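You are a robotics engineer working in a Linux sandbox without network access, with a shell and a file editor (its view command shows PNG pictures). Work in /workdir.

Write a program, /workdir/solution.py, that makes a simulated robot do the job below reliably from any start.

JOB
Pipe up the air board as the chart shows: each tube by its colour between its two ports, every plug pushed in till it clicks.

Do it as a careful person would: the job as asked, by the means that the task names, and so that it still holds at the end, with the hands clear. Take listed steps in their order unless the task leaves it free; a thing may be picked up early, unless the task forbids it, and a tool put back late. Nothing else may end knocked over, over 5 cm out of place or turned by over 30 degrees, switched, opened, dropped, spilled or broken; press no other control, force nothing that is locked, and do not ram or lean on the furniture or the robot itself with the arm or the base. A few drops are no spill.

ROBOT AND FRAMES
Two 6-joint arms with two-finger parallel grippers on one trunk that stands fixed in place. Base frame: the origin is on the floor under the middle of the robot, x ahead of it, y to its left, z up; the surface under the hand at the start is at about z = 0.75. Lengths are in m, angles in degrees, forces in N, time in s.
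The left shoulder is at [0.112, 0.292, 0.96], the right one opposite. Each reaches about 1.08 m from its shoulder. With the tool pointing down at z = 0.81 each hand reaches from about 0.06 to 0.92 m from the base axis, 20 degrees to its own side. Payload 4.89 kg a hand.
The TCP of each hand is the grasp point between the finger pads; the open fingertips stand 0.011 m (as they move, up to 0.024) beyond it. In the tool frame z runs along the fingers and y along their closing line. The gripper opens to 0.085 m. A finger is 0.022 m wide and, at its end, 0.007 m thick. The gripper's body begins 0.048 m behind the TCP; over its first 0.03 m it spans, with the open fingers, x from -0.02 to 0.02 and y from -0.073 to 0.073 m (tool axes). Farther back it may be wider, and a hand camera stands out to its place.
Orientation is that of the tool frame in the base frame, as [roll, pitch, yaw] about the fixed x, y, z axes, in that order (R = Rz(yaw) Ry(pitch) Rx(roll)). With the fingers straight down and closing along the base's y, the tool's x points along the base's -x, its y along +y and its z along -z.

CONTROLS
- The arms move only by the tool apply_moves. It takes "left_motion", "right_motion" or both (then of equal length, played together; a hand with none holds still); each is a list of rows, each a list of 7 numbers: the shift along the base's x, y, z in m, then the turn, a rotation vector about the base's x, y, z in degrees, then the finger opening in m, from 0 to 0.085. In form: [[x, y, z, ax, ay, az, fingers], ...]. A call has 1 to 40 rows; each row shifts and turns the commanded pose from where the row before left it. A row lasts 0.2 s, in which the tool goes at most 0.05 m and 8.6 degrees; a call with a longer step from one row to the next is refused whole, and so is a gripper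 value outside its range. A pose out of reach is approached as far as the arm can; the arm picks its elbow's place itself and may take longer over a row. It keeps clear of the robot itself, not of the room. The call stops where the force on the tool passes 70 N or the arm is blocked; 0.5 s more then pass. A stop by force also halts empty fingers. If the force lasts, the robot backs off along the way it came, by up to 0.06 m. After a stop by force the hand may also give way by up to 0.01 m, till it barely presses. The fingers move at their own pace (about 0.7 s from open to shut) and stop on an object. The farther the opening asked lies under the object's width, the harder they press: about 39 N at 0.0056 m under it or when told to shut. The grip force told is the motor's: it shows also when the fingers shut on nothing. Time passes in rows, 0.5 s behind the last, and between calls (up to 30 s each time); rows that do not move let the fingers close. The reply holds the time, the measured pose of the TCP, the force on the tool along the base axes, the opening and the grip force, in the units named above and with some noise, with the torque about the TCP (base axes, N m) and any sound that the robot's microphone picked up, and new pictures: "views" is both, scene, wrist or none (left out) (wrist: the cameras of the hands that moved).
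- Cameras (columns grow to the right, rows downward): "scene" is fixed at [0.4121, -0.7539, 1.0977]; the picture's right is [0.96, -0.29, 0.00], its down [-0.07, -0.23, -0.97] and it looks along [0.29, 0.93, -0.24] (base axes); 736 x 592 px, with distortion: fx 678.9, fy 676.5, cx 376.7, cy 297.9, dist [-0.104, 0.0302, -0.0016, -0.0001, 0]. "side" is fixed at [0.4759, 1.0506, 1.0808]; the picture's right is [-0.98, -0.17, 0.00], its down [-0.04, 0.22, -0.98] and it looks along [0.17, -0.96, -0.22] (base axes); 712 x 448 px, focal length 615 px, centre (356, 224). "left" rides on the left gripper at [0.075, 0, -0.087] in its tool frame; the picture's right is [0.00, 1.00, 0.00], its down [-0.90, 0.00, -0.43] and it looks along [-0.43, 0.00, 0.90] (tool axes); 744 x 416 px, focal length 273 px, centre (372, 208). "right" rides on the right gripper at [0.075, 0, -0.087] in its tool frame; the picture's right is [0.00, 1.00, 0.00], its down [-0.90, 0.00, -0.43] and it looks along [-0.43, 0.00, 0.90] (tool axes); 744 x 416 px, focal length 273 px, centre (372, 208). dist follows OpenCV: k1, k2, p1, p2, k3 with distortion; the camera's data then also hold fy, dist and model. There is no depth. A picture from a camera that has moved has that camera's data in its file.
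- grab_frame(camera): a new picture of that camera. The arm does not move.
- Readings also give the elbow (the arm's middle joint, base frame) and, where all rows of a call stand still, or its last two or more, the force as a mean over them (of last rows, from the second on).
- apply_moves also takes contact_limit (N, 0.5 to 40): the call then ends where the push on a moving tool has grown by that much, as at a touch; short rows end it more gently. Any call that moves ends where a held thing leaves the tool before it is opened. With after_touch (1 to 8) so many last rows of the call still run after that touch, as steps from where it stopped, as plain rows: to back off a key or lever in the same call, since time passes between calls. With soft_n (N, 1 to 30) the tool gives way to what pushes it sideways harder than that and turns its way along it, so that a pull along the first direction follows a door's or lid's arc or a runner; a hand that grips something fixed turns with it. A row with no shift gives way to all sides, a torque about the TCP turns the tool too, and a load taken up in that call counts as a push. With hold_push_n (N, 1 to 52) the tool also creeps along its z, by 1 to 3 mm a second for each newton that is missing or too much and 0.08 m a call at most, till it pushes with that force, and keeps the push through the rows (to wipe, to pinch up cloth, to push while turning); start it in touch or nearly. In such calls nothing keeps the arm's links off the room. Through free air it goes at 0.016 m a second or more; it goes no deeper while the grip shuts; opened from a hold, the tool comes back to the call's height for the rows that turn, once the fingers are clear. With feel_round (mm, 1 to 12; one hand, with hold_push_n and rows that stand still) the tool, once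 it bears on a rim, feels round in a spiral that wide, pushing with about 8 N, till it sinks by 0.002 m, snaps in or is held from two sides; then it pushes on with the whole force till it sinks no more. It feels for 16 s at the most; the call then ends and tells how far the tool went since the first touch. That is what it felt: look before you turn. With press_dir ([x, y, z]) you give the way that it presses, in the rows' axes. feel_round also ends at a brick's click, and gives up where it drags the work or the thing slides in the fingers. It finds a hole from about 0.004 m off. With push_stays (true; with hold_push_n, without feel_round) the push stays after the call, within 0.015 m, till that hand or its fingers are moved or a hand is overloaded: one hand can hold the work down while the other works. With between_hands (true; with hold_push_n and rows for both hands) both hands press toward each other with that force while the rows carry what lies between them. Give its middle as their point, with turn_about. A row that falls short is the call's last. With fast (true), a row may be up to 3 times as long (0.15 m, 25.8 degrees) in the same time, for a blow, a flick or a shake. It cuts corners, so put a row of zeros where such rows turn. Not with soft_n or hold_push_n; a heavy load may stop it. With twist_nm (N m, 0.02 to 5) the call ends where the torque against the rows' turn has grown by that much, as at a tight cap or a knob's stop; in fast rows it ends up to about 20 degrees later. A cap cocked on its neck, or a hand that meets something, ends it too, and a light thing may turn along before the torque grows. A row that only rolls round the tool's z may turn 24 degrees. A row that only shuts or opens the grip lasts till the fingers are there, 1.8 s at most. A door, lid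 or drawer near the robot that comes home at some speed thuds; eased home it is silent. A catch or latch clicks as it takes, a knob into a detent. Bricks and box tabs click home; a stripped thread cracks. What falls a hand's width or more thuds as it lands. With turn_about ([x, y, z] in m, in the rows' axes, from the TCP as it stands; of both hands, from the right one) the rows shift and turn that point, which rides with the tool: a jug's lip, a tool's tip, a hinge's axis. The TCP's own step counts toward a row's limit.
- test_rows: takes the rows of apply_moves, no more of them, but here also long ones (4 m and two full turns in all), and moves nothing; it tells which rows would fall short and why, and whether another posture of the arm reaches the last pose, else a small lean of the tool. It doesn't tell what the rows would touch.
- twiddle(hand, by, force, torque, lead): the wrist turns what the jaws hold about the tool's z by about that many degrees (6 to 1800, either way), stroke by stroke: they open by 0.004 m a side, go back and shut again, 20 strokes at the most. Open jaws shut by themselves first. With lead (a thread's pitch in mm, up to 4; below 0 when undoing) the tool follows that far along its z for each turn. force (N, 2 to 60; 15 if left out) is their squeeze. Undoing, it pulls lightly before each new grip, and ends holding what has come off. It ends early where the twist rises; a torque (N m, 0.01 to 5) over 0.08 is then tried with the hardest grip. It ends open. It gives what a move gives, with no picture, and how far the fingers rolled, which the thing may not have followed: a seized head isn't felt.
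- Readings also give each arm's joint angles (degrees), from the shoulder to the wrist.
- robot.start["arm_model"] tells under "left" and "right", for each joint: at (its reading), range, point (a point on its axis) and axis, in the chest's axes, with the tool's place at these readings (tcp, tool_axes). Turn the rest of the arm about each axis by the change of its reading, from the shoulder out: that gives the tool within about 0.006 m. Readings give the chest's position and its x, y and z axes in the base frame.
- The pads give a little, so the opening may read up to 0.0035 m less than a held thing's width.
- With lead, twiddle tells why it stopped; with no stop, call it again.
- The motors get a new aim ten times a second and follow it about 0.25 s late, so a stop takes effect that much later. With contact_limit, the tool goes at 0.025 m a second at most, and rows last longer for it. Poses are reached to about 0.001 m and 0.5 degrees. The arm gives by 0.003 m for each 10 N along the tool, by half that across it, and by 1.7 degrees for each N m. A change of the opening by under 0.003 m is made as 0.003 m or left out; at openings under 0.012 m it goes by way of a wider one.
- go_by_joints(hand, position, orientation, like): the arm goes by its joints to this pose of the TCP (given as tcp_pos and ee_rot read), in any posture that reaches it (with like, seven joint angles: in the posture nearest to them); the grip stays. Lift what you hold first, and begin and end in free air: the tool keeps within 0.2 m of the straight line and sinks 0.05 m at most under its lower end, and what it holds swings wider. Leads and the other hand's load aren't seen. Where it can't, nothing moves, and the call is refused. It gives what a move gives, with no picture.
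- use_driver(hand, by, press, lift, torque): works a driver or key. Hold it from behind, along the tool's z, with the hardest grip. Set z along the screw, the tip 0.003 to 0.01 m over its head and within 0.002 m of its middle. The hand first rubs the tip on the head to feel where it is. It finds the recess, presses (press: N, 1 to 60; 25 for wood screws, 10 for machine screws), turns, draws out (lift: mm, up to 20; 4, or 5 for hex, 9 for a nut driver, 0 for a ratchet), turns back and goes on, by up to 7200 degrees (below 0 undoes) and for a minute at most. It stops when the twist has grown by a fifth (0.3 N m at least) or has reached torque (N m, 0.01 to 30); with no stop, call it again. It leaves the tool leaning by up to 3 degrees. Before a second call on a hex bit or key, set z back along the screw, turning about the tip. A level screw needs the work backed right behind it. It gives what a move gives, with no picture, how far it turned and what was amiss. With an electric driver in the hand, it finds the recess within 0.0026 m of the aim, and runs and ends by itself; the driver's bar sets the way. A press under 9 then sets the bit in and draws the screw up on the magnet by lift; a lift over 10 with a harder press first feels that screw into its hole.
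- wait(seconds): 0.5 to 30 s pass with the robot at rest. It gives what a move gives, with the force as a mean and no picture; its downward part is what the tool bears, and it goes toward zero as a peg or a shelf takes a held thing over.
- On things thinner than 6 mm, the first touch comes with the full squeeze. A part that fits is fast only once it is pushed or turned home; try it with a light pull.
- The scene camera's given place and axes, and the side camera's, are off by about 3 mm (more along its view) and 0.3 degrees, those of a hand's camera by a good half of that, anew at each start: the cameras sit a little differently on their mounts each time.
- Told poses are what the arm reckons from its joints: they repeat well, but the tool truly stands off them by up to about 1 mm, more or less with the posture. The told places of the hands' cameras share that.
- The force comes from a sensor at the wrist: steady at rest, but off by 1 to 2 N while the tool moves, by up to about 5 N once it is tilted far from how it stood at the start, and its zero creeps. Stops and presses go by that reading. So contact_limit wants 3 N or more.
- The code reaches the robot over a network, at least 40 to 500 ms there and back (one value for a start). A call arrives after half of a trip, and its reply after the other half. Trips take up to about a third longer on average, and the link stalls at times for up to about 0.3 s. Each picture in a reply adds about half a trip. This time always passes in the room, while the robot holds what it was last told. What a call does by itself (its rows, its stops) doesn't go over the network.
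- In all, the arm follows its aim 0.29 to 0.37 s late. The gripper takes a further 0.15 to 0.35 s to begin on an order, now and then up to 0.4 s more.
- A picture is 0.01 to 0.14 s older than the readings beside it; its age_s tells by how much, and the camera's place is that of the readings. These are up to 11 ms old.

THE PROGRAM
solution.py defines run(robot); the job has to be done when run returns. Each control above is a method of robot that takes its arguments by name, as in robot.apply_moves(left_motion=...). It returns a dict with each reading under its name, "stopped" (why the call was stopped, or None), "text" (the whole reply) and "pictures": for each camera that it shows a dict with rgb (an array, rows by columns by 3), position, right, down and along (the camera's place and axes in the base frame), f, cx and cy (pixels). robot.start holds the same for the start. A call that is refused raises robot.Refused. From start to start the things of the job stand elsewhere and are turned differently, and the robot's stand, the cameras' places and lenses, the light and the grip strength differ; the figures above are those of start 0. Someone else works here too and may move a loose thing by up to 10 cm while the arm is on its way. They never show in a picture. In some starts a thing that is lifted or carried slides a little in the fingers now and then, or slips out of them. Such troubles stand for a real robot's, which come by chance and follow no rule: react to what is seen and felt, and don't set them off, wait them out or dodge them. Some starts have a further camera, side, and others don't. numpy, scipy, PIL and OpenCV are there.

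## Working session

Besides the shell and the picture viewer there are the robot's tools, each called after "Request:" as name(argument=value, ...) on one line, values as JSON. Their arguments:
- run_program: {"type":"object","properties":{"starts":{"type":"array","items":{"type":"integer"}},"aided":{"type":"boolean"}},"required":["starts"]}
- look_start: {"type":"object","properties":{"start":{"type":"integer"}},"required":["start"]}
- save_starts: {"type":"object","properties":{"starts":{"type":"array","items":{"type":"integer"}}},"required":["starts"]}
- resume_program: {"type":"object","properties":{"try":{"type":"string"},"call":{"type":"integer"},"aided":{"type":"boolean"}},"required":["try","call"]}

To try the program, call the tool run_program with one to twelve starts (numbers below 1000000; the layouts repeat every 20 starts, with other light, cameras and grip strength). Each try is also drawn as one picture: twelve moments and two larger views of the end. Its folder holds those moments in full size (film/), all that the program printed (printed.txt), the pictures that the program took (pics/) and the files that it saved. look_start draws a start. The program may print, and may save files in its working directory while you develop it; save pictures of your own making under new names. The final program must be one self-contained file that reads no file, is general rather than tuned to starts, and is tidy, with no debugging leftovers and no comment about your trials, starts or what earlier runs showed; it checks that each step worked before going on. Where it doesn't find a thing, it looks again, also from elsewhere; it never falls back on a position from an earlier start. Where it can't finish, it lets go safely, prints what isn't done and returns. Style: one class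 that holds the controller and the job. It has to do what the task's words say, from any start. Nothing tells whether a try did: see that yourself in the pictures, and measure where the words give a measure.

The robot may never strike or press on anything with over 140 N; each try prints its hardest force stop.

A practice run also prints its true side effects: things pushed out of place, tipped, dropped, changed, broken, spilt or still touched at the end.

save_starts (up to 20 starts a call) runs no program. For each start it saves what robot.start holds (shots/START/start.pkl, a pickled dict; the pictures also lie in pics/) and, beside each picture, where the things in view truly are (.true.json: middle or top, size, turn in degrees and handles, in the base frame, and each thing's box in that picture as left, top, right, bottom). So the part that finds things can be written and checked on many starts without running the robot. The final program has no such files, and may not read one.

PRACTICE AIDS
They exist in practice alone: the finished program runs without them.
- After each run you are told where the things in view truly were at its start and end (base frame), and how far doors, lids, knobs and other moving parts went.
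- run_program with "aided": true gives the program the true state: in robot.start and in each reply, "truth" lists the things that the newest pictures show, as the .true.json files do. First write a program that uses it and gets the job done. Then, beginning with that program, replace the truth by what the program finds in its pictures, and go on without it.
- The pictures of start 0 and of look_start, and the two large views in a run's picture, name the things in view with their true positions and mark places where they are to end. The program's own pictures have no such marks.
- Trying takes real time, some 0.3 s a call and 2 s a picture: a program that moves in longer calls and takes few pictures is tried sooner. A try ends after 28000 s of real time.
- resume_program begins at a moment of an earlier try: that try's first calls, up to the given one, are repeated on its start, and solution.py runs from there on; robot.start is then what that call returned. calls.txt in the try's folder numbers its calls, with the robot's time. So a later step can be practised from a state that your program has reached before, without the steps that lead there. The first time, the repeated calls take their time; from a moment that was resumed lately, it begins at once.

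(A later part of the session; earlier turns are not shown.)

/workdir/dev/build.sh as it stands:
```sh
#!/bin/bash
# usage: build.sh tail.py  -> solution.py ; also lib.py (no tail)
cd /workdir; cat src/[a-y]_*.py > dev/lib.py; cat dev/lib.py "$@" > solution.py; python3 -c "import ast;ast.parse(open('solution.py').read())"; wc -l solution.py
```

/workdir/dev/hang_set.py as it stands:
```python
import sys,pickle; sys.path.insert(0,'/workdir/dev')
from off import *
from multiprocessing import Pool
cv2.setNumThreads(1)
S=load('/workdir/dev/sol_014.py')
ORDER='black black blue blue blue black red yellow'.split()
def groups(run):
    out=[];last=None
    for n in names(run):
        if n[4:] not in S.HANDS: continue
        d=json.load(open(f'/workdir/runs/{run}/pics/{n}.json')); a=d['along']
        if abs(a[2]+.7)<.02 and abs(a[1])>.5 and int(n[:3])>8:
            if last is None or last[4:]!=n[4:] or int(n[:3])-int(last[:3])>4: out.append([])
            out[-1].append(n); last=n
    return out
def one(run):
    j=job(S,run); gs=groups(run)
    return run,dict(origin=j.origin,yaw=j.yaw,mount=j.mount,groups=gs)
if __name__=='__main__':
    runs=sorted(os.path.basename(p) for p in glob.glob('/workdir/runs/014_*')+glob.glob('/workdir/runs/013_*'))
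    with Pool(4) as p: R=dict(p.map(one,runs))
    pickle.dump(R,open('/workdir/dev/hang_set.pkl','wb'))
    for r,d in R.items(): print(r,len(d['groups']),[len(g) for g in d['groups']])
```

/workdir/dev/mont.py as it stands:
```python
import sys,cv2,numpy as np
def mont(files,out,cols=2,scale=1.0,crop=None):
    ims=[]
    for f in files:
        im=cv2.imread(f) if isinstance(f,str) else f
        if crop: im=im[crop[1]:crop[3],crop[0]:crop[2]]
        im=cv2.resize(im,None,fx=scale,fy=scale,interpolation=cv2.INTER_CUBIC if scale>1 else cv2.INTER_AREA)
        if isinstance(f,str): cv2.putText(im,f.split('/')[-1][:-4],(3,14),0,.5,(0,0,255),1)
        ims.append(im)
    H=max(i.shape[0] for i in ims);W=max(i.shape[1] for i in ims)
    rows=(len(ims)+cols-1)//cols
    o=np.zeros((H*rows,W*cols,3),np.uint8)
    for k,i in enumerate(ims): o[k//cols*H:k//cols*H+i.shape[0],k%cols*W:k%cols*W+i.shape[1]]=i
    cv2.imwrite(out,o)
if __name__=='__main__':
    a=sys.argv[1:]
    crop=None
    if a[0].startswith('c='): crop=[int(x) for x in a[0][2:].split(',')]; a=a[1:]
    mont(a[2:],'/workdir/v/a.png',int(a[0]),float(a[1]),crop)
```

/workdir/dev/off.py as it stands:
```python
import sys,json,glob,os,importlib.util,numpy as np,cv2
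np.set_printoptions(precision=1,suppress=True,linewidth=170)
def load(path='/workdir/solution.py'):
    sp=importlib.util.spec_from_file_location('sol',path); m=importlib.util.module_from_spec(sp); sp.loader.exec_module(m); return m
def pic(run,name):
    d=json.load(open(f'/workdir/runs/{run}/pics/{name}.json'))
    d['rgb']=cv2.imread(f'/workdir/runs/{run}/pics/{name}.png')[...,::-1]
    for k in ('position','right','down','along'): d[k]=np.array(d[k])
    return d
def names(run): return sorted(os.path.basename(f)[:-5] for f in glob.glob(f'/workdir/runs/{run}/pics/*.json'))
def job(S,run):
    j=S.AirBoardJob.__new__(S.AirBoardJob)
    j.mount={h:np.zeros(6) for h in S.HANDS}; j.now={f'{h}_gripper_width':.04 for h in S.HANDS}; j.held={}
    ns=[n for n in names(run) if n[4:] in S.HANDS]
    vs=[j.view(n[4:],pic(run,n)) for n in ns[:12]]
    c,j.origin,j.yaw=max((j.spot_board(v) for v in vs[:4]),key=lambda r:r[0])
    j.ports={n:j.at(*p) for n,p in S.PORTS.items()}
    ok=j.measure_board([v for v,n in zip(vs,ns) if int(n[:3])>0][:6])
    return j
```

Request:
run_program(starts=[34,40,43,44,45,46,47,48,49,50])

```text
start 34: the program ran to its end; ended at 840 s after 409 calls; force stops 0; side effects: none; picture: runs/016_start34/film.png
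truly, at the start (base frame, m): red air tube middle [0.675, 0.213, 0.763]; red tube plug middle [0.529, 0.213, 0.765], turned -90.0 degrees; red tube plug middle [0.821, 0.213, 0.765], turned -90.0 degrees; yellow air tube middle [0.675, -0.273, 0.763]; yellow tube plug middle [0.529, -0.273, 0.765], turned -90.0 degrees; yellow tube plug middle [0.821, -0.273, 0.765], turned -90.0 degrees; blue air tube middle [0.675, -0.193, 0.763]; blue tube plug middle [0.529, -0.193, 0.765], turned -90.0 degrees; blue tube plug middle [0.821, -0.193, 0.765], turned -90.0 degrees; blue air tube middle [0.675, 0.293, 0.763]; blue tube plug middle [0.529, 0.293, 0.765], turned -90.0 degrees; blue tube plug middle [0.821, 0.293, 0.765], turned -90.0 degrees; blue air tube middle [0.675, 0.333, 0.763]; blue tube plug middle [0.529, 0.333, 0.765], turned -90.0 degrees; blue tube plug middle [0.821, 0.333, 0.765], turned -90.0 degrees; black air tube middle [0.675, -0.233, 0.763]
truly, at the end (base frame, m): red air tube middle [0.583, 0.1, 0.897]; red tube plug middle [0.605, 0.145, 0.825], turned -154.0 degrees; red tube plug middle [0.56, 0.061, 0.815], turned 111.0 degrees; yellow air tube middle [0.584, -0.083, 0.889]; yellow tube plug middle [0.605, -0.125, 0.81], turned 22.0 degrees; yellow tube plug middle [0.56, -0.041, 0.816], turned 112.0 degrees; blue air tube middle [0.708, 0.111, 0.892]; blue tube plug middle [0.66, 0.099, 0.809], turned -72.0 degrees; blue tube plug middle [0.76, 0.13, 0.825], turned 24.0 degrees; blue air tube middle [0.613, 0.046, 0.887]; blue tube plug middle [0.56, 0.027, 0.816], turned -68.0 degrees; blue tube plug middle [0.66, 0.065, 0.808], turned 114.0 degrees; blue air tube middle [0.711, -0.038, 0.883]; blue tube plug middle [0.661, 0.031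, 0.809], turned -68.0 degrees; blue tube plug middle [0.76, -0.109, 0.825], turned -157.0 degrees; black air tube middle [0.718, 0.034, 0.886]
every tube is in

start 40: the program ran to its end; ended at 839 s after 403 calls; force stops 0; side effects: none; picture: runs/016_start40/film.png
truly, at the start (base frame, m): red air tube middle [0.725, 0.313, 0.763]; red tube plug middle [0.579, 0.313, 0.765], turned -90.0 degrees; red tube plug middle [0.871, 0.313, 0.765], turned -90.0 degrees; yellow air tube middle [0.725, -0.173, 0.763]; yellow tube plug middle [0.579, -0.173, 0.765], turned -90.0 degrees; yellow tube plug middle [0.871, -0.173, 0.765], turned -90.0 degrees; blue air tube middle [0.725, -0.093, 0.763]; blue tube plug middle [0.579, -0.093, 0.765], turned -90.0 degrees; blue tube plug middle [0.871, -0.093, 0.765], turned -90.0 degrees; blue air tube middle [0.725, 0.393, 0.763]; blue tube plug middle [0.579, 0.393, 0.765], turned -90.0 degrees; blue tube plug middle [0.871, 0.393, 0.765], turned -90.0 degrees; blue air tube middle [0.725, 0.433, 0.763]; blue tube plug middle [0.579, 0.433, 0.765], turned -90.0 degrees; blue tube plug middle [0.871, 0.433, 0.765], turned -90.0 degrees; black air tube middle [0.725, -0.133, 0.763]
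truly, at the end (base frame, m): red air tube middle [0.633, 0.2, 0.897]; red tube plug middle [0.655, 0.245, 0.825], turned -155.0 degrees; red tube plug middle [0.61, 0.161, 0.815], turned 110.0 degrees; yellow air tube middle [0.636, 0.018, 0.889]; yellow tube plug middle [0.656, -0.025, 0.811], turned 23.0 degrees; yellow tube plug middle [0.61, 0.059, 0.815], turned 110.0 degrees; blue air tube middle [0.663, 0.146, 0.887]; blue tube plug middle [0.711, 0.165, 0.809], turned -70.0 degrees; blue tube plug middle [0.61, 0.127, 0.815], turned 116.0 degrees; blue air tube middle [0.76, 0.062, 0.883]; blue tube plug middle [0.711, 0.131, 0.809], turned -68.0 degrees; blue tube plug middle [0.81, -0.009, 0.825], turned -157.0 degrees; blue air tube middle [0.758, 0.211, 0.892]; blue tube plug middle [0.81, 0.23, 0.824], turned -161.0 degrees; blue tube plug middle [0.71, 0.199, 0.809], turned 113.0 degrees; black air tube middle [0.767, 0.135, 0.887]
every tube is in

start 43: the program ran to its end; ended at 845 s after 403 calls; force stops 0; side effects: none; picture: runs/016_start43/film.png
truly, at the start (base frame, m): red air tube middle [0.675, 0.263, 0.763]; red tube plug middle [0.529, 0.263, 0.765], turned -90.0 degrees; red tube plug middle [0.821, 0.263, 0.765], turned -90.0 degrees; yellow air tube middle [0.675, -0.223, 0.763]; yellow tube plug middle [0.529, -0.223, 0.765], turned -90.0 degrees; yellow tube plug middle [0.821, -0.223, 0.765], turned -90.0 degrees; blue air tube middle [0.675, -0.143, 0.763]; blue tube plug middle [0.529, -0.143, 0.765], turned -90.0 degrees; blue tube plug middle [0.821, -0.143, 0.765], turned -90.0 degrees; blue air tube middle [0.675, 0.343, 0.763]; blue tube plug middle [0.529, 0.343, 0.765], turned -90.0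 degrees; blue tube plug middle [0.821, 0.343, 0.765], turned -90.0 degrees; blue air tube middle [0.675, 0.383, 0.763]; blue tube plug middle [0.529, 0.383, 0.765], turned -90.0 degrees; blue tube plug middle [0.821, 0.383, 0.765], turned -90.0 degrees; black air tube middle [0.675, -0.183, 0.763]
truly, at the end (base frame, m): red air tube middle [0.583, 0.15, 0.897]; red tube plug middle [0.606, 0.195, 0.825], turned -153.0 degrees; red tube plug middle [0.56, 0.111, 0.815], turned 110.0 degrees; yellow air tube middle [0.585, -0.033, 0.889]; yellow tube plug middle [0.605, -0.075, 0.81], turned 21.0 degrees; yellow tube plug middle [0.56, 0.009, 0.815], turned 112.0 degrees; blue air tube middle [0.71, 0.011, 0.883]; blue tube plug middle [0.76, -0.059, 0.825], turned 21.0 degrees; blue tube plug middle [0.661, 0.081, 0.809], turned 115.0 degrees; blue air tube middle [0.708, 0.161, 0.892]; blue tube plug middle [0.761, 0.18, 0.824], turned -159.0 degrees; blue tube plug middle [0.66, 0.149, 0.809], turned 113.0 degrees; blue air tube middle [0.613, 0.096, 0.887]; blue tube plug middle [0.56, 0.077, 0.816], turned -67.0 degrees; blue tube plug middle [0.661, 0.115, 0.808], turned 114.0 degrees; black air tube middle [0.696, -0.018, 0.89]
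every tube is in

start 44: the program ran to its end; ended at 903 s after 403 calls; force stops 0; side effects: none; picture: runs/016_start44/film.png
truly, at the start (base frame, m): red air tube middle [0.625, 0.213, 0.763]; red tube plug middle [0.479, 0.213, 0.765], turned -90.0 degrees; red tube plug middle [0.771, 0.213, 0.765], turned -90.0 degrees; yellow air tube middle [0.625, -0.273, 0.763]; yellow tube plug middle [0.479, -0.273, 0.765], turned -90.0 degrees; yellow tube plug middle [0.771, -0.273, 0.765], turned -90.0 degrees; blue air tube middle [0.625, -0.193, 0.763]; blue tube plug middle [0.479, -0.193, 0.765], turned -90.0 degrees; blue tube plug middle [0.771, -0.193, 0.765], turned -90.0 degrees; blue air tube middle [0.625, 0.293, 0.763]; blue tube plug middle [0.479, 0.293, 0.765], turned -90.0 degrees; blue tube plug middle [0.771, 0.293, 0.765], turned -90.0 degrees; blue air tube middle [0.625, 0.333, 0.763]; blue tube plug middle [0.479, 0.333, 0.765], turned -90.0 degrees; blue tube plug middle [0.771, 0.333, 0.765], turned -90.0 degrees; black air tube middle [0.625, -0.233, 0.763]
truly, at the end (base frame, m): red air tube middle [0.533, 0.1, 0.897]; red tube plug middle [0.555, 0.145, 0.825], turned -157.0 degrees; red tube plug middle [0.51, 0.061, 0.815], turned 112.0 degrees; yellow air tube middle [0.534, -0.083, 0.889]; yellow tube plug middle [0.555, -0.125, 0.81], turned 24.0 degrees; yellow tube plug middle [0.51, -0.041, 0.816], turned 111.0 degrees; blue air tube middle [0.563, 0.046, 0.887]; blue tube plug middle [0.61, 0.065, 0.808], turned -68.0 degrees; blue tube plug middle [0.51, 0.027, 0.815], turned 114.0 degrees; blue air tube middle [0.658, 0.111, 0.892]; blue tube plug middle [0.71, 0.13, 0.825], turned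 -160.0 degrees; blue tube plug middle [0.61, 0.099, 0.809], turned 113.0 degrees; blue air tube middle [0.66, -0.039, 0.883]; blue tube plug middle [0.611, 0.031, 0.809], turned -71.0 degrees; blue tube plug middle [0.71, -0.109, 0.825], turned -158.0 degrees; black air tube middle [0.667, 0.034, 0.887]
every tube is in

start 45: the program ran to its end; ended at 885 s after 413 calls; force stops 0; side effects: none; picture: runs/016_start45/film.png
truly, at the start (base frame, m): red air tube middle [0.625, 0.113, 0.763]; red tube plug middle [0.479, 0.113, 0.765], turned -90.0 degrees; red tube plug middle [0.77, 0.113, 0.765], turned -90.0 degrees; yellow air tube middle [0.625, -0.373, 0.763]; yellow tube plug middle [0.48, -0.373, 0.765], turned -90.0 degrees; yellow tube plug middle [0.771, -0.373, 0.765], turned -90.0 degrees; blue air tube middle [0.625, -0.293, 0.763]; blue tube plug middle [0.48, -0.293, 0.765], turned -90.0 degrees; blue tube plug middle [0.771, -0.293, 0.765], turned -90.0 degrees; blue air tube middle [0.625, 0.193, 0.763]; blue tube plug middle [0.479, 0.193, 0.765], turned -90.0 degrees; blue tube plug middle [0.77, 0.193, 0.765], turned -90.0 degrees; blue air tube middle [0.625, 0.233, 0.763]; blue tube plug middle [0.479, 0.233, 0.765], turned -90.0 degrees; blue tube plug middle [0.77, 0.233, 0.765], turned -90.0 degrees; black air tube middle [0.625, -0.333, 0.763]
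truly, at the end (base frame, m): red air tube middle [0.532, 0.001, 0.897]; red tube plug middle [0.555, 0.045, 0.826], turned -155.0 degrees; red tube plug middle [0.51, -0.039, 0.816], turned 111.0 degrees; yellow air tube middle [0.535, -0.183, 0.889]; yellow tube plug middle [0.555, -0.225, 0.811], turned 23.0 degrees; yellow tube plug middle [0.51, -0.141, 0.816], turned 112.0 degrees; blue air tube middle [0.658, 0.012, 0.892]; blue tube plug middle [0.61, -0.001, 0.809], turned -72.0 degrees; blue tube plug middle [0.71, 0.03, 0.825], turned 25.0 degrees; blue air tube middle [0.656, -0.139, 0.882]; blue tube plug middle [0.61, -0.069, 0.809], turned -72.0 degrees; blue tube plug middle [0.71, -0.209, 0.825], turned -156.0 degrees; blue air tube middle [0.563, -0.054, 0.887]; blue tube plug middle [0.51, -0.073, 0.816], turned -66.0 degrees; blue tube plug middle [0.61, -0.035, 0.809], turned 114.0 degrees; black air tube middle [0.664, -0.064, 0.888]
every tube is in

start 46: the program ran to its end; ended at 945 s after 438 calls; force stops 0; side effects: none; picture: runs/016_start46/film.png
truly, at the start (base frame, m): red air tube middle [0.625, 0.163, 0.763]; red tube plug middle [0.479, 0.163, 0.765], turned -90.0 degrees; red tube plug middle [0.771, 0.163, 0.765], turned -90.0 degrees; yellow air tube middle [0.625, -0.323, 0.763]; yellow tube plug middle [0.479, -0.323, 0.765], turned -90.0 degrees; yellow tube plug middle [0.771, -0.323, 0.765], turned -90.0 degrees; blue air tube middle [0.625, -0.243, 0.763]; blue tube plug middle [0.479, -0.243, 0.765], turned -90.0 degrees; blue tube plug middle [0.771, -0.243, 0.765], turned -90.0 degrees; blue air tube middle [0.625, 0.243, 0.763]; blue tube plug middle [0.479, 0.243, 0.765],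 turned -90.0 degrees; blue tube plug middle [0.771, 0.243, 0.765], turned -90.0 degrees; blue air tube middle [0.625, 0.283, 0.763]; blue tube plug middle [0.479, 0.283, 0.765], turned -90.0 degrees; blue tube plug middle [0.771, 0.283, 0.765], turned -90.0 degrees; black air tube middle [0.625, -0.283, 0.763]
truly, at the end (base frame, m): red air tube middle [0.533, 0.05, 0.897]; red tube plug middle [0.555, 0.095, 0.825], turned -155.0 degrees; red tube plug middle [0.51, 0.011, 0.815], turned 110.0 degrees; yellow air tube middle [0.535, -0.133, 0.889]; yellow tube plug middle [0.556, -0.175, 0.811], turned 23.0 degrees; yellow tube plug middle [0.51, -0.091, 0.816], turned 112.0 degrees; blue air tube middle [0.658, 0.061, 0.892]; blue tube plug middle [0.61, 0.049, 0.809], turned -71.0 degrees; blue tube plug middle [0.711, 0.08, 0.824], turned 26.0 degrees; blue air tube middle [0.656, -0.089, 0.882]; blue tube plug middle [0.61, -0.019, 0.809], turned -70.0 degrees; blue tube plug middle [0.71, -0.16, 0.825], turned -158.0 degrees; blue air tube middle [0.564, -0.004, 0.887]; blue tube plug middle [0.51, -0.023, 0.815], turned -67.0 degrees; blue tube plug middle [0.611, 0.015, 0.809], turned 114.0 degrees; black air tube middle [0.643, -0.118, 0.878]
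every tube is in

start 47: the program ran to its end; ended at 889 s after 417 calls; force stops 0; side effects: none; picture: runs/016_start47/film.png
truly, at the start (base frame, m): red air tube middle [0.725, 0.263, 0.763]; red tube plug middle [0.579, 0.263, 0.765], turned -90.0 degrees; red tube plug middle [0.871, 0.263, 0.765], turned -90.0 degrees; yellow air tube middle [0.725, -0.223, 0.763]; yellow tube plug middle [0.579, -0.223, 0.765], turned -90.0 degrees; yellow tube plug middle [0.871, -0.223, 0.765], turned -90.0 degrees; blue air tube middle [0.725, -0.143, 0.763]; blue tube plug middle [0.579, -0.143, 0.765], turned -90.0 degrees; blue tube plug middle [0.871, -0.143, 0.765], turned -90.0 degrees; blue air tube middle [0.725, 0.343, 0.763]; blue tube plug middle [0.579, 0.343, 0.765], turned -90.0 degrees; blue tube plug middle [0.871, 0.343, 0.765], turned -90.0 degrees; blue air tube middle [0.725, 0.383, 0.763]; blue tube plug middle [0.579, 0.383, 0.765], turned -90.0 degrees; blue tube plug middle [0.871, 0.383, 0.765], turned -90.0 degrees; black air tube middle [0.725, -0.183, 0.763]
truly, at the end (base frame, m): red air tube middle [0.633, 0.15, 0.897]; red tube plug middle [0.655, 0.195, 0.825], turned -156.0 degrees; red tube plug middle [0.61, 0.111, 0.815], turned 111.0 degrees; yellow air tube middle [0.635, -0.033, 0.889]; yellow tube plug middle [0.655, -0.075, 0.81], turned 21.0 degrees; yellow tube plug middle [0.61, 0.009, 0.816], turned 111.0 degrees; blue air tube middle [0.756, 0.011, 0.882]; blue tube plug middle [0.81, -0.06, 0.825], turned 20.0 degrees; blue tube plug middle [0.71, 0.081, 0.809], turned 114.0 degrees; blue air tube middle [0.758, 0.162, 0.892]; blue tube plug middle [0.81, 0.18, 0.825], turned -158.0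 degrees; blue tube plug middle [0.71, 0.149, 0.809], turned 111.0 degrees; blue air tube middle [0.663, 0.096, 0.888]; blue tube plug middle [0.61, 0.077, 0.816], turned -66.0 degrees; blue tube plug middle [0.71, 0.115, 0.809], turned 116.0 degrees; black air tube middle [0.764, 0.086, 0.888]
every tube is in

start 48: the program ran to its end; ended at 924 s after 402 calls; force stops 0; side effects: none; picture: runs/016_start48/film.png
truly, at the start (base frame, m): red air tube middle [0.625, 0.213, 0.763]; red tube plug middle [0.479, 0.213, 0.765], turned -90.0 degrees; red tube plug middle [0.771, 0.213, 0.765], turned -90.0 degrees; yellow air tube middle [0.625, -0.273, 0.763]; yellow tube plug middle [0.479, -0.273, 0.765], turned -90.0 degrees; yellow tube plug middle [0.771, -0.273, 0.765], turned -90.0 degrees; blue air tube middle [0.625, -0.193, 0.763]; blue tube plug middle [0.479, -0.193, 0.765], turned -90.0 degrees; blue tube plug middle [0.771, -0.193, 0.765], turned -90.0 degrees; blue air tube middle [0.625, 0.293, 0.763]; blue tube plug middle [0.479, 0.293, 0.765], turned -90.0 degrees; blue tube plug middle [0.771, 0.293, 0.765], turned -90.0 degrees; blue air tube middle [0.625, 0.333, 0.763]; blue tube plug middle [0.479, 0.333, 0.765], turned -90.0 degrees; blue tube plug middle [0.771, 0.333, 0.765], turned -90.0 degrees; black air tube middle [0.625, -0.233, 0.763]
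truly, at the end (base frame, m): red air tube middle [0.533, 0.1, 0.897]; red tube plug middle [0.555, 0.145, 0.825], turned -153.0 degrees; red tube plug middle [0.51, 0.061, 0.815], turned 110.0 degrees; yellow air tube middle [0.534, -0.083, 0.889]; yellow tube plug middle [0.556, -0.125, 0.811], turned 22.0 degrees; yellow tube plug middle [0.51, -0.041, 0.816], turned 113.0 degrees; blue air tube middle [0.658, 0.112, 0.892]; blue tube plug middle [0.61, 0.099, 0.809], turned -73.0 degrees; blue tube plug middle [0.71, 0.13, 0.825], turned 24.0 degrees; blue air tube middle [0.656, -0.039, 0.882]; blue tube plug middle [0.61, 0.031, 0.809], turned -69.0 degrees; blue tube plug middle [0.71, -0.11, 0.825], turned -157.0 degrees; blue air tube middle [0.563, 0.046, 0.887]; blue tube plug middle [0.51, 0.027, 0.816], turned -67.0 degrees; blue tube plug middle [0.61, 0.065, 0.809], turned 115.0 degrees; black air tube middle [0.563, -0.025, 0.887]
every tube is in

start 49: the program ran to its end; ended at 865 s after 403 calls; force stops 0; side effects: none; picture: runs/016_start49/film.png
truly, at the start (base frame, m): red air tube middle [0.625, 0.263, 0.763]; red tube plug middle [0.479, 0.263, 0.765], turned -90.0 degrees; red tube plug middle [0.771, 0.263, 0.765], turned -90.0 degrees; yellow air tube middle [0.625, -0.223, 0.763]; yellow tube plug middle [0.479, -0.223, 0.765], turned -90.0 degrees; yellow tube plug middle [0.771, -0.223, 0.765], turned -90.0 degrees; blue air tube middle [0.625, -0.143, 0.763]; blue tube plug middle [0.479, -0.143, 0.765], turned -90.0 degrees; blue tube plug middle [0.771, -0.143, 0.765], turned -90.0 degrees; blue air tube middle [0.625, 0.343, 0.763]; blue tube plug middle [0.479, 0.343, 0.765], turned -90.0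 degrees; blue tube plug middle [0.771, 0.343, 0.765], turned -90.0 degrees; blue air tube middle [0.625, 0.383, 0.763]; blue tube plug middle [0.479, 0.383, 0.765], turned -90.0 degrees; blue tube plug middle [0.771, 0.383, 0.765], turned -90.0 degrees; black air tube middle [0.625, -0.183, 0.763]
truly, at the end (base frame, m): red air tube middle [0.533, 0.15, 0.897]; red tube plug middle [0.555, 0.195, 0.826], turned -154.0 degrees; red tube plug middle [0.51, 0.111, 0.816], turned 111.0 degrees; yellow air tube middle [0.535, -0.033, 0.889]; yellow tube plug middle [0.555, -0.075, 0.81], turned 23.0 degrees; yellow tube plug middle [0.51, 0.009, 0.815], turned 112.0 degrees; blue air tube middle [0.563, 0.096, 0.887]; blue tube plug middle [0.61, 0.115, 0.809], turned -68.0 degrees; blue tube plug middle [0.51, 0.077, 0.815], turned 115.0 degrees; blue air tube middle [0.658, 0.161, 0.892]; blue tube plug middle [0.71, 0.18, 0.825], turned -160.0 degrees; blue tube plug middle [0.61, 0.149, 0.809], turned 112.0 degrees; blue air tube middle [0.656, 0.007, 0.883]; blue tube plug middle [0.611, 0.08, 0.809], turned -69.0 degrees; blue tube plug middle [0.71, -0.06, 0.825], turned -157.0 degrees; black air tube middle [0.646, -0.024, 0.888]
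every tube is in

start 50: the program ran to its end; ended at 821 s after 401 calls; force stops 0; side effects: none; picture: runs/016_start50/film.png
truly, at the start (base frame, m): red air tube middle [0.675, 0.163, 0.763]; red tube plug middle [0.529, 0.163, 0.765], turned -90.0 degrees; red tube plug middle [0.82, 0.163, 0.765], turned -90.0 degrees; yellow air tube middle [0.675, -0.323, 0.763]; yellow tube plug middle [0.53, -0.323, 0.765], turned -90.0 degrees; yellow tube plug middle [0.821, -0.323, 0.765], turned -90.0 degrees; blue air tube middle [0.675, -0.243, 0.763]; blue tube plug middle [0.53, -0.243, 0.765], turned -90.0 degrees; blue tube plug middle [0.821, -0.243, 0.765], turned -90.0 degrees; blue air tube middle [0.675, 0.243, 0.763]; blue tube plug middle [0.529, 0.243, 0.765], turned -90.0 degrees; blue tube plug middle [0.82, 0.243, 0.765], turned -90.0 degrees; blue air tube middle [0.675, 0.283, 0.763]; blue tube plug middle [0.529, 0.283, 0.765], turned -90.0 degrees; blue tube plug middle [0.82, 0.283, 0.765], turned -90.0 degrees; black air tube middle [0.675, -0.283, 0.763]
truly, at the end (base frame, m): red air tube middle [0.583, 0.05, 0.897]; red tube plug middle [0.605, 0.095, 0.826], turned -153.0 degrees; red tube plug middle [0.56, 0.011, 0.815], turned 109.0 degrees; yellow air tube middle [0.584, -0.133, 0.889]; yellow tube plug middle [0.605, -0.175, 0.811], turned 21.0 degrees; yellow tube plug middle [0.56, -0.091, 0.816], turned 111.0 degrees; blue air tube middle [0.613, -0.004, 0.887]; blue tube plug middle [0.66, 0.015, 0.809], turned -71.0 degrees; blue tube plug middle [0.56, -0.023, 0.816], turned 116.0 degrees; blue air tube middle [0.708, 0.062, 0.892]; blue tube plug middle [0.76, 0.08, 0.825], turned -160.0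 degrees; blue tube plug middle [0.66, 0.049, 0.809], turned 113.0 degrees; blue air tube middle [0.706, -0.092, 0.883]; blue tube plug middle [0.66, -0.019, 0.809], turned -70.0 degrees; blue tube plug middle [0.76, -0.159, 0.825], turned -156.0 degrees; black air tube middle [0.613, -0.076, 0.887]
every tube is in
```

```bash
cd /workdir && cat > dev/hc.py <<'EOF'
import sys; sys.path.insert(0,'/workdir/dev')
from hang_set import *
for p in sorted(glob.glob(f'/workdir/runs/{sys.argv[1]}_*')):
    r=os.path.basename(p); g=groups(r); n=sum(1 for _ in open(p+'/calls.txt')); pics=len(names(r))
    print(r,n,'pics',pics,'hang',sum(map(len,g)),[len(x) for x in g])
EOF
python3 dev/hc.py 016; python3 - <<'EOF'
import sys; sys.path.insert(0,'/workdir/dev')
from off import *
from mont import mont
fs=[]
for s in (43,46,47,50):
    r=f'016_start{s}'; fs+= [f'/workdir/runs/{r}/pics/{n}.png' for n in names(r)[-2:]]
mont(fs,'/workdir/v/a.png',4,1.0,(230,30,570,260) if 0 else None)
ims=[cv2.imread(f) for f in fs]
mont([im[20:300,60:372] if k%2 else im[20:300,372:684] for k,im in enumerate(ims)],'/workdir/v/a.png',4,1.1)
EOF
```

```text
016_start34 409 pics 139 hang 71 [5, 4, 4, 4, 6, 4, 5, 4, 5, 4, 4, 4, 5, 4, 5, 4]
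016_start40 403 pics 137 hang 69 [5, 4, 4, 4, 5, 4, 5, 4, 5, 4, 4, 4, 5, 4, 4, 4]
016_start43 403 pics 137 hang 69 [4, 4, 4, 4, 5, 4, 6, 4, 4, 4, 4, 4, 6, 4, 4, 4]
016_start44 403 pics 138 hang 68 [4, 4, 4, 4, 4, 4, 4, 4, 5, 4, 5, 4, 5, 4, 5, 4]
016_start45 413 pics 137 hang 67 [4, 4, 4, 4, 5, 4, 5, 4, 4, 4, 4, 4, 5, 4, 4, 4]
016_start46 438 pics 140 hang 72 [5, 4, 5, 4, 5, 4, 5, 4, 5, 4, 4, 4, 6, 4, 5, 4]
016_start47 417 pics 137 hang 69 [5, 4, 4, 4, 4, 4, 5, 4, 4, 4, 4, 4, 6, 4, 5, 4]
016_start48 402 pics 137 hang 69 [4, 4, 4, 4, 5, 4, 5, 4, 5, 4, 5, 4, 5, 4, 4, 4]
016_start49 403 pics 137 hang 69 [5, 4, 5, 4, 5, 4, 4, 4, 5, 4, 4, 4, 5, 4, 4, 4]
016_start50 401 pics 135 hang 67 [4, 4, 4, 4, 4, 4, 5, 4, 5, 4, 4, 4, 5, 4, 4, 4]
```

View /workdir/v/a.png

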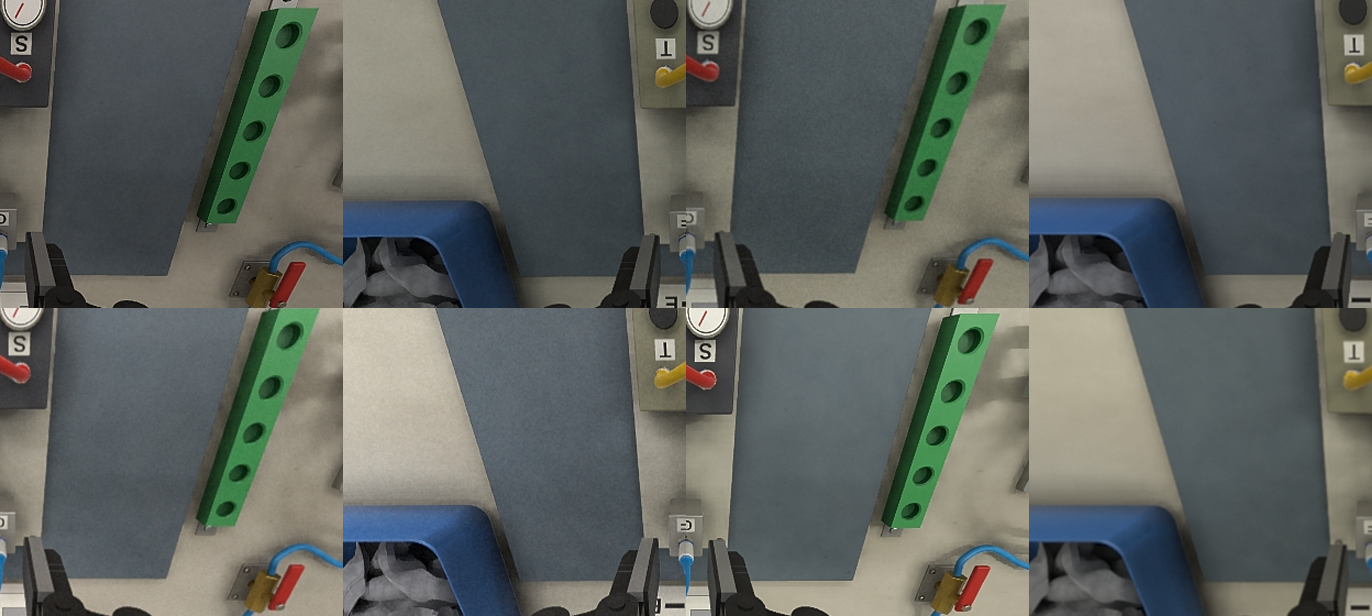

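```bash
cd /workdir && python3 - <<'EOF'
import sys; sys.path.insert(0,'/workdir/dev')
from off import *
from mont import mont
fs=[]
for s in (46,47):
    r=f'016_start{s}'; fs+= [f'/workdir/runs/{r}/pics/{n}.png' for n in names(r)[-2:]]
ims=[cv2.imread(f) for f in fs]
mont([im[0:290,342:704] if k%2 else im[0:290,40:402] for k,im in enumerate(ims)],'/workdir/v/a.png',2,1.7)
EOF
python3 - <<'EOF'
import re
for r in ('016_start46','014_start35','016_start47','016_start48'):
    t=[float(l.split()[1]) for l in open(f'/workdir/runs/{r}/calls.txt')]
    import os,glob
    print(r,len(t))
EOF
cat dev/sn.py; cat dev/e7.py
```

```text
016_start46 438
014_start35 445
016_start47 417
016_start48 402
"""short summary of notes.txt"""
import sys,re,numpy as np
for d in sys.argv[1:]:
    L=[l.split() for l in open(d+'/notes.txt')]; T=open(d+'/notes.txt').read().split('\n')
    pr=sum(w[2]=='probe' for w in L); pu=sum(w[2]=='push' for w in L); sn=sum(w[-1]=='snap' for w in L)

    print(d.split('/')[-1],'t',L[-1][1],'tubes',sum(w[2]=='==' for w in L),'probes',pr,'pushes',pu,'snaps',sn)
    run=0
    for w,t in zip(L,T):
        if w[2]=='probe': run+=1
        elif w[2]=='push':
            if run>2: print('    ',w[0],w[1],'probes',run)
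            run=0
        if w[2] in('TROUBLE','HEARD','STOPPED','END','NOTE'): print('    ',t[:150])
def run(robot):
    spy=Spy(robot); J=AirBoardJob(spy); spy.job=J; J.note=spy.note
    try: J.work()
    finally:
        spy.note('END'); J.view('scene'); spy.save(J)
```

View /workdir/v/a.png

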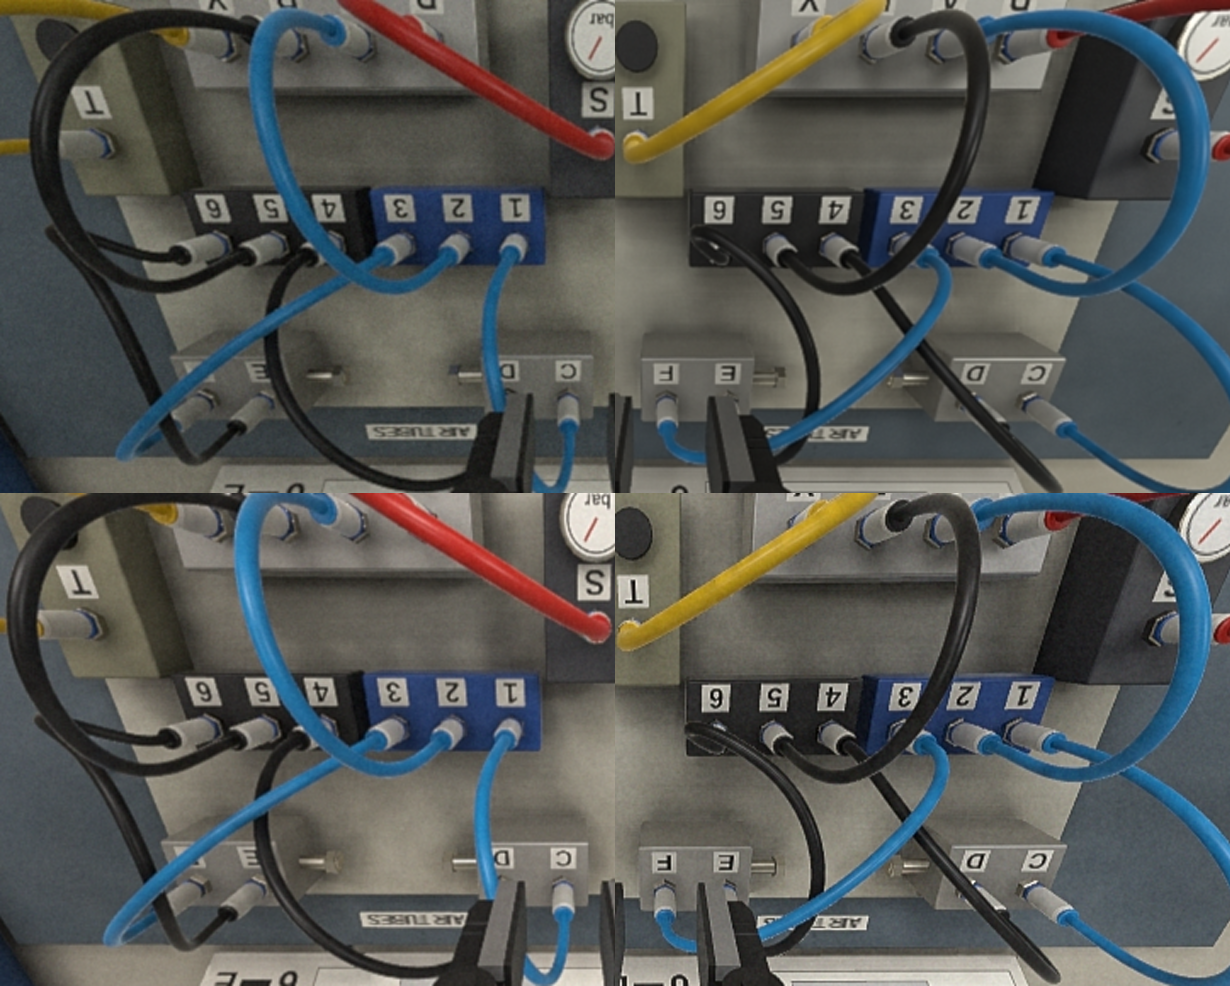

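```bash
cd /workdir; dev/build.sh dev/dbg.py dev/e7.py; cat dev/e9.py
```

```text
1068 solution.py
PICK={7147: 0, 6896: 1, 7770: 2, 8140: 3, 8548: 4, 8865: 5}
TESTS=[(('B5','anchor'),('PS','hang'),('XT','anchor')),
       (('A2','pull'),('B5','pull'),('PS','anchor')),
       (('4D','anchor'),('3F','withdraw'),('A2','anchor')),
       (('6E','both'),('1C','carry'),('XT','lay')),
       (('4D','withdraw'),('6E','hang'),('PS','withdraw')),
       (('3F','pull'),('B5','carry'),('XT','both'))]
def run(robot):
    spy=Spy(robot); J=AirBoardJob(spy); spy.job=J; J.note=spy.note
    seed=int(abs(robot.start['left_tcp_pos'][0]*1e4)+abs(robot.start['right_tcp_pos'][1]*1e4)); rnd=np.random.default_rng(seed)
    test=TESTS[PICK.get(seed,seed%len(TESTS))]; plan=[f for _,f in test]; spy.note('NOTE plan',seed,test); armed=[]
    rc=J.read_chart; J.read_chart=lambda: {l for l in rc() if ''.join(l[1:]) in [n for n,_ in test]}
    w=spy.wait
    def wait(**k):
        r=w(**k); J.view('scene'); return r
    spy.wait=wait
    globals()['TROUBLES_ALLOWED']=9
    def due(kind):
        i=len(plan)-len(J.open_links())
        if i<len(plan) and plan[i]==kind:
            plan[i]=None; spy.note('NOTE fault',kind); return True
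    send0=J.send
    def send(rows,**o):
        if armed and all(h in rows for h in armed[0][0]):
            hands,fr=armed.pop(); rows=dict(rows); n=len(next(iter(rows.values()))); k=max(1,int(n*fr))
            J.held_=dict(J.held)
            first={h:p[:k]+[np.append(np.zeros(6),.03 if h in hands else J.jaws[h])]*1 for h,p in rows.items()}
            send0(first,**o) if False else None
            held=J.held; J.held={}
            send0({h:p[:k] for h,p in rows.items()})
            send0({h:[np.append(np.zeros(6),.04)]*8 for h in hands})
            J.held=held
            return send0({h:[np.append(np.zeros(6),0)]*8 for h in hands})
        return send0(rows,**o)
    J.send=send
    def wrap(name,f):
        g=getattr(J,name)
        setattr(J,name,lambda *a:f(g,*a))
    def withdraw(g):
        if due('withdraw'): armed.append((list(J.held),rnd.uniform(.15,1)))
        g()
    def hang(g,taker):
        if len(J.held)==1 and due('hang'): armed.append((list(J.held),rnd.uniform(.5,1)))
        if len(J.held)==2 and due('ready'): armed.append(([OTHER[taker]],rnd.uniform(.1,.6)))
        return g(taker)
    def connect(g,ends):
        if due('carry'): armed.append(([HANDS[rnd.integers(2)]],rnd.uniform(.3,1)))
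        if due('both'): armed.append((list(HANDS),rnd.uniform(.05,.25)))
        if due('lay'): J.lay_down(); raise Trouble('laid')
        g(ends)
    def seat(g,hand,name):
        second=len(J.held)==1
        if second and due('anchor'): armed.append(([hand],.5))
        if second and due('nohole'): J.ready.discard(hand); raise Trouble('fake no hole')
        pull=second and due('pull')
        g(hand,name)
        if pull:
            p,a=J.pose(hand); J.move({hand:[(p+.04*UP,a)]},step=.005)
    for n,f in dict(withdraw=withdraw,hang=hang,connect=connect,seat=seat).items(): wrap(n,f)
    try: J.work()
    finally:
        spy.note('END'); J.view('scene'); spy.save(J)
```

Request:
run_program(starts=[35,46])

```text
start 35: the program ran to its end; ended at 846 s after 432 calls; force stops 0; side effects: none; picture: runs/017_start35/film.png
truly, at the start (base frame, m): red air tube middle [0.625, 0.213, 0.763]; red tube plug middle [0.479, 0.213, 0.765], turned -90.0 degrees; red tube plug middle [0.771, 0.213, 0.765], turned -90.0 degrees; yellow air tube middle [0.625, -0.273, 0.763]; yellow tube plug middle [0.479, -0.273, 0.765], turned -90.0 degrees; yellow tube plug middle [0.771, -0.273, 0.765], turned -90.0 degrees; blue air tube middle [0.625, -0.193, 0.763]; blue tube plug middle [0.479, -0.193, 0.765], turned -90.0 degrees; blue tube plug middle [0.771, -0.193, 0.765], turned -90.0 degrees; blue air tube middle [0.625, 0.293, 0.763]; blue tube plug middle [0.479, 0.293, 0.765], turned -90.0 degrees; blue tube plug middle [0.771, 0.293, 0.765], turned -90.0 degrees; blue air tube middle [0.625, 0.333, 0.763]; blue tube plug middle [0.479, 0.333, 0.765], turned -90.0 degrees; blue tube plug middle [0.771, 0.333, 0.765], turned -90.0 degrees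; black air tube middle [0.625, -0.233, 0.763]
truly, at the end (base frame, m): red air tube middle [0.533, 0.1, 0.897]; red tube plug middle [0.555, 0.145, 0.825], turned -154.0 degrees; red tube plug middle [0.51, 0.061, 0.815], turned 112.0 degrees; yellow air tube middle [0.535, -0.083, 0.889]; yellow tube plug middle [0.555, -0.125, 0.81], turned 24.0 degrees; yellow tube plug middle [0.51, -0.041, 0.815], turned 112.0 degrees; blue air tube middle [0.657, -0.042, 0.883]; blue tube plug middle [0.71, -0.11, 0.825], turned 20.0 degrees; blue tube plug middle [0.611, 0.03, 0.809], turned 113.0 degrees; blue air tube middle [0.658, 0.112, 0.892]; blue tube plug middle [0.71, 0.13, 0.825], turned -158.0 degrees; blue tube plug middle [0.61, 0.099, 0.809], turned 112.0 degrees; blue air tube middle [0.563, 0.046, 0.887]; blue tube plug middle [0.51, 0.027, 0.816], turned -66.0 degrees; blue tube plug middle [0.61, 0.065, 0.809], turned 114.0 degrees; black air tube middle [0.564, -0.026, 0.888]
every tube is in

start 46: the program ran to its end; ended at 1041 s after 479 calls; force stops 0; side effects: none; picture: runs/017_start46/film.png
truly, at the start (base frame, m): red air tube middle [0.625, 0.163, 0.763]; red tube plug middle [0.479, 0.163, 0.765], turned -90.0 degrees; red tube plug middle [0.771, 0.163, 0.765], turned -90.0 degrees; yellow air tube middle [0.625, -0.323, 0.763]; yellow tube plug middle [0.479, -0.323, 0.765], turned -90.0 degrees; yellow tube plug middle [0.771, -0.323, 0.765], turned -90.0 degrees; blue air tube middle [0.625, -0.243, 0.763]; blue tube plug middle [0.479, -0.243, 0.765], turned -90.0 degrees; blue tube plug middle [0.771, -0.243, 0.765], turned -90.0 degrees; blue air tube middle [0.625, 0.243, 0.763]; blue tube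 plug middle [0.479, 0.243, 0.765], turned -90.0 degrees; blue tube plug middle [0.771, 0.243, 0.765], turned -90.0 degrees; blue air tube middle [0.625, 0.283, 0.763]; blue tube plug middle [0.479, 0.283, 0.765], turned -90.0 degrees; blue tube plug middle [0.771, 0.283, 0.765], turned -90.0 degrees; black air tube middle [0.625, -0.283, 0.763]
truly, at the end (base frame, m): red air tube middle [0.533, 0.05, 0.897]; red tube plug middle [0.555, 0.095, 0.825], turned -153.0 degrees; red tube plug middle [0.51, 0.011, 0.815], turned 110.0 degrees; yellow air tube middle [0.535, -0.133, 0.889]; yellow tube plug middle [0.556, -0.175, 0.811], turned 20.0 degrees; yellow tube plug middle [0.51, -0.091, 0.816], turned 112.0 degrees; blue air tube middle [0.658, 0.061, 0.892]; blue tube plug middle [0.61, 0.049, 0.809], turned -71.0 degrees; blue tube plug middle [0.711, 0.08, 0.825], turned 23.0 degrees; blue air tube middle [0.66, -0.089, 0.883]; blue tube plug middle [0.611, -0.02, 0.809], turned -69.0 degrees; blue tube plug middle [0.71, -0.16, 0.825], turned -157.0 degrees; blue air tube middle [0.563, -0.004, 0.887]; blue tube plug middle [0.51, -0.023, 0.816], turned -66.0 degrees; blue tube plug middle [0.611, 0.015, 0.809], turned 115.0 degrees; black air tube middle [0.667, -0.016, 0.887]
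the hole of port B was not found
every tube is in
```

```bash
cd /workdir && cp dev/sol_016.py solution.py; python3 dev/sn.py runs/017_*; for s in 35 46; do echo; grep -E "probe|==|TROUBLE" runs/017_start$s/notes.txt | cut -c1-100; done
```

```text
017_start35 t 846 tubes 8 probes 25 pushes 17 snaps 16
     295 593 probes 3
     365 721 probes 7
     431 846 END
017_start46 t 1041 tubes 9 probes 30 pushes 17 snaps 17
     330 715 TROUBLE the hole of port B was not found
     338 735 HEARD pop
     362 794 probes 14
     478 1041 END

6 16 == black ['4', 'D']
36 84 probe D left [0. 0.] [-0.71  0.06 -7.1 ]
45 100 probe 4 right [0. 0.] [ 0.35 -0.1  -7.38]
55 117 == black ['6', 'E']
85 184 probe E right [ 0.18 -0.05] [-0.44 -0.04 -7.31]
94 200 probe 6 left [-0.36  0.03] [ 0.59  0.47 -7.65]
104 217 == blue ['1', 'C']
135 281 probe C left [0.   0.06] [-0.61  0.39 -7.46]
144 297 probe 1 right [ 0.   -0.04] [-0.34 -0.17 -0.97]
147 302 probe 1 right [-2.   -0.04] [-1.71  0.04 -7.48]
157 319 == blue ['3', 'F']
188 382 probe F right [-0.22 -0.02] [-0.16 -0.04 -5.54]
197 398 probe 3 left [-0.3   0.23] [ 0.53  0.45 -7.35]
207 415 == blue ['A', '2']
239 480 probe 2 right [-0.16 -0.04] [ 0.03  0.06 -7.76]
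248 497 probe A left [0.   0.39] [-0.02  0.31 -7.69]
258 514 == black ['B', '5']
288 581 probe 5 left [-0.01  0.35] [ 0.21 -0.3   0.18]
291 585 probe 5 left [-2.01  0.35] [-2.29  0.25 -0.02]
294 590 probe 5 left [1.99 0.35] [ 2.58  0.53 -7.31]
304 610 probe B right [-0.08 -0.02] [ 0.04 -0.16 -7.3 ]
314 626 == red ['P', 'S']
346 691 probe S left [0.   0.39] [ 0.87  0.79 -0.73]
349 695 probe S left [0.   2.39] [-0.1   2.47 -0.69]
352 700 probe S left [-0.   -1.61] [ 0.58 -0.78 -1.16]
355 704 probe S left [-1.8   1.39] [-2.06  1.34 -0.7 ]
358 709 probe S left [ 1.8  -0.61] [ 1.99 -0.48 -0.76]
361 713 probe S left [1.8  1.39] [ 2.18  1.73 -0.76]
364 718 probe S left [-1.8  -0.61] [-1.06 -0.37 -7.96]
372 733 probe P right [ 0.   -0.04] [ 0.01 -0.19 -7.44]
382 750 == yellow ['X', 'T']
412 812 probe T right [ 0.01 -0.04] [ 0.08 -0.29 -7.82]
421 830 probe X left [-0.01  0.35] [ 1.1   0.43 -7.44]

6 17 == black ['4', 'D']
37 92 probe D left [0. 0.] [-0.22  0.18 -7.37]
46 111 probe 4 right [0. 0.] [ 0.58 -0.78 -6.45]
56 129 == black ['6', 'E']
86 202 probe E right [ 0.29 -0.39] [ 0.7  -1.62 -7.2 ]
95 220 probe 6 left [-0.11  0.09] [-0.61 -0.63 -6.92]
105 240 == blue ['1', 'C']
136 310 probe C left [-0.22  0.  ] [ 0.   -0.24 -7.08]
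145 329 probe 1 right [ 0.58 -0.78] [ 0.81 -1.01 -7.33]
155 347 == blue ['3', 'F']
186 416 probe F right [ 0.64 -0.9 ] [ 0.88 -0.98 -7.01]
195 435 probe 3 left [-0.11 -0.12] [-0.28 -0.67 -7.2 ]
205 453 == blue ['A', '2']
236 523 probe 2 right [ 0.7  -0.98] [ 1.51 -1.08 -6.33]
245 543 probe A left [-0.22 -0.24] [ 0.27 -0.54 -7.09]
255 562 == black ['B', '5']
285 635 probe 5 left [-0.11 -0.39] [-0.17 -0.43 -7.44]
294 654 probe B right [ 0.75 -1.  ] [ 0.8  -0.86  0.24]
297 659 probe B right [-1.25 -1.  ] [-1.67 -0.3   0.62]
300 664 probe B right [ 2.75 -1.  ] [ 3.65 -0.9  -4.23]
303 670 probe B right [ 4.09 -0.86] [ 3.79 -0.94 -4.01]
306 675 probe B right [-0.25 -2.8 ] [-0.41 -2.58  0.29]
309 680 probe B right [1.75 0.8 ] [1.84 1.14 0.36]
312 685 probe B right [-0.25  0.8 ] [-0.3   1.34  0.54]
315 690 probe B right [ 1.75 -2.8 ] [ 1.53 -2.7   0.32]
318 695 probe B right [-3.25 -1.  ] [-3.54 -0.96  0.7 ]
321 700 probe B right [ 4.75 -1.  ] [ 3.88 -0.8  -1.62]
324 706 probe B right [ 3.45 -0.7 ] [ 3.37 -0.73 -4.35]
327 710 probe B right [-5.25 -1.  ] [-5.31 -1.13  0.69]
330 715 probe B right [ 6.75 -1.  ] [ 6.6  -1.59  0.64]
330 715 TROUBLE the hole of port B was not found
332 719 == black ['B', '5']
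361 791 probe 5 left [-0.17 -0.43] [ 0.02 -0.36 -7.77]
370 810 probe B right [ 0.75 -1.  ] [ 1.01 -0.87 -7.35]
380 829 == red ['P', 'S']
411 899 probe S left [-0.09 -0.39] [ 0.58 -0.34 -7.3 ]
420 917 probe P right [ 0.81 -0.98] [ 0.92 -0.77 -7.33]
430 936 == yellow ['X', 'T']
460 1005 probe T right [ 0.84 -0.92] [ 1.21 -1.12 -7.26]
468 1022 probe X left [ 0.   -0.36] [-1.02 -0.52 -7.05]
```

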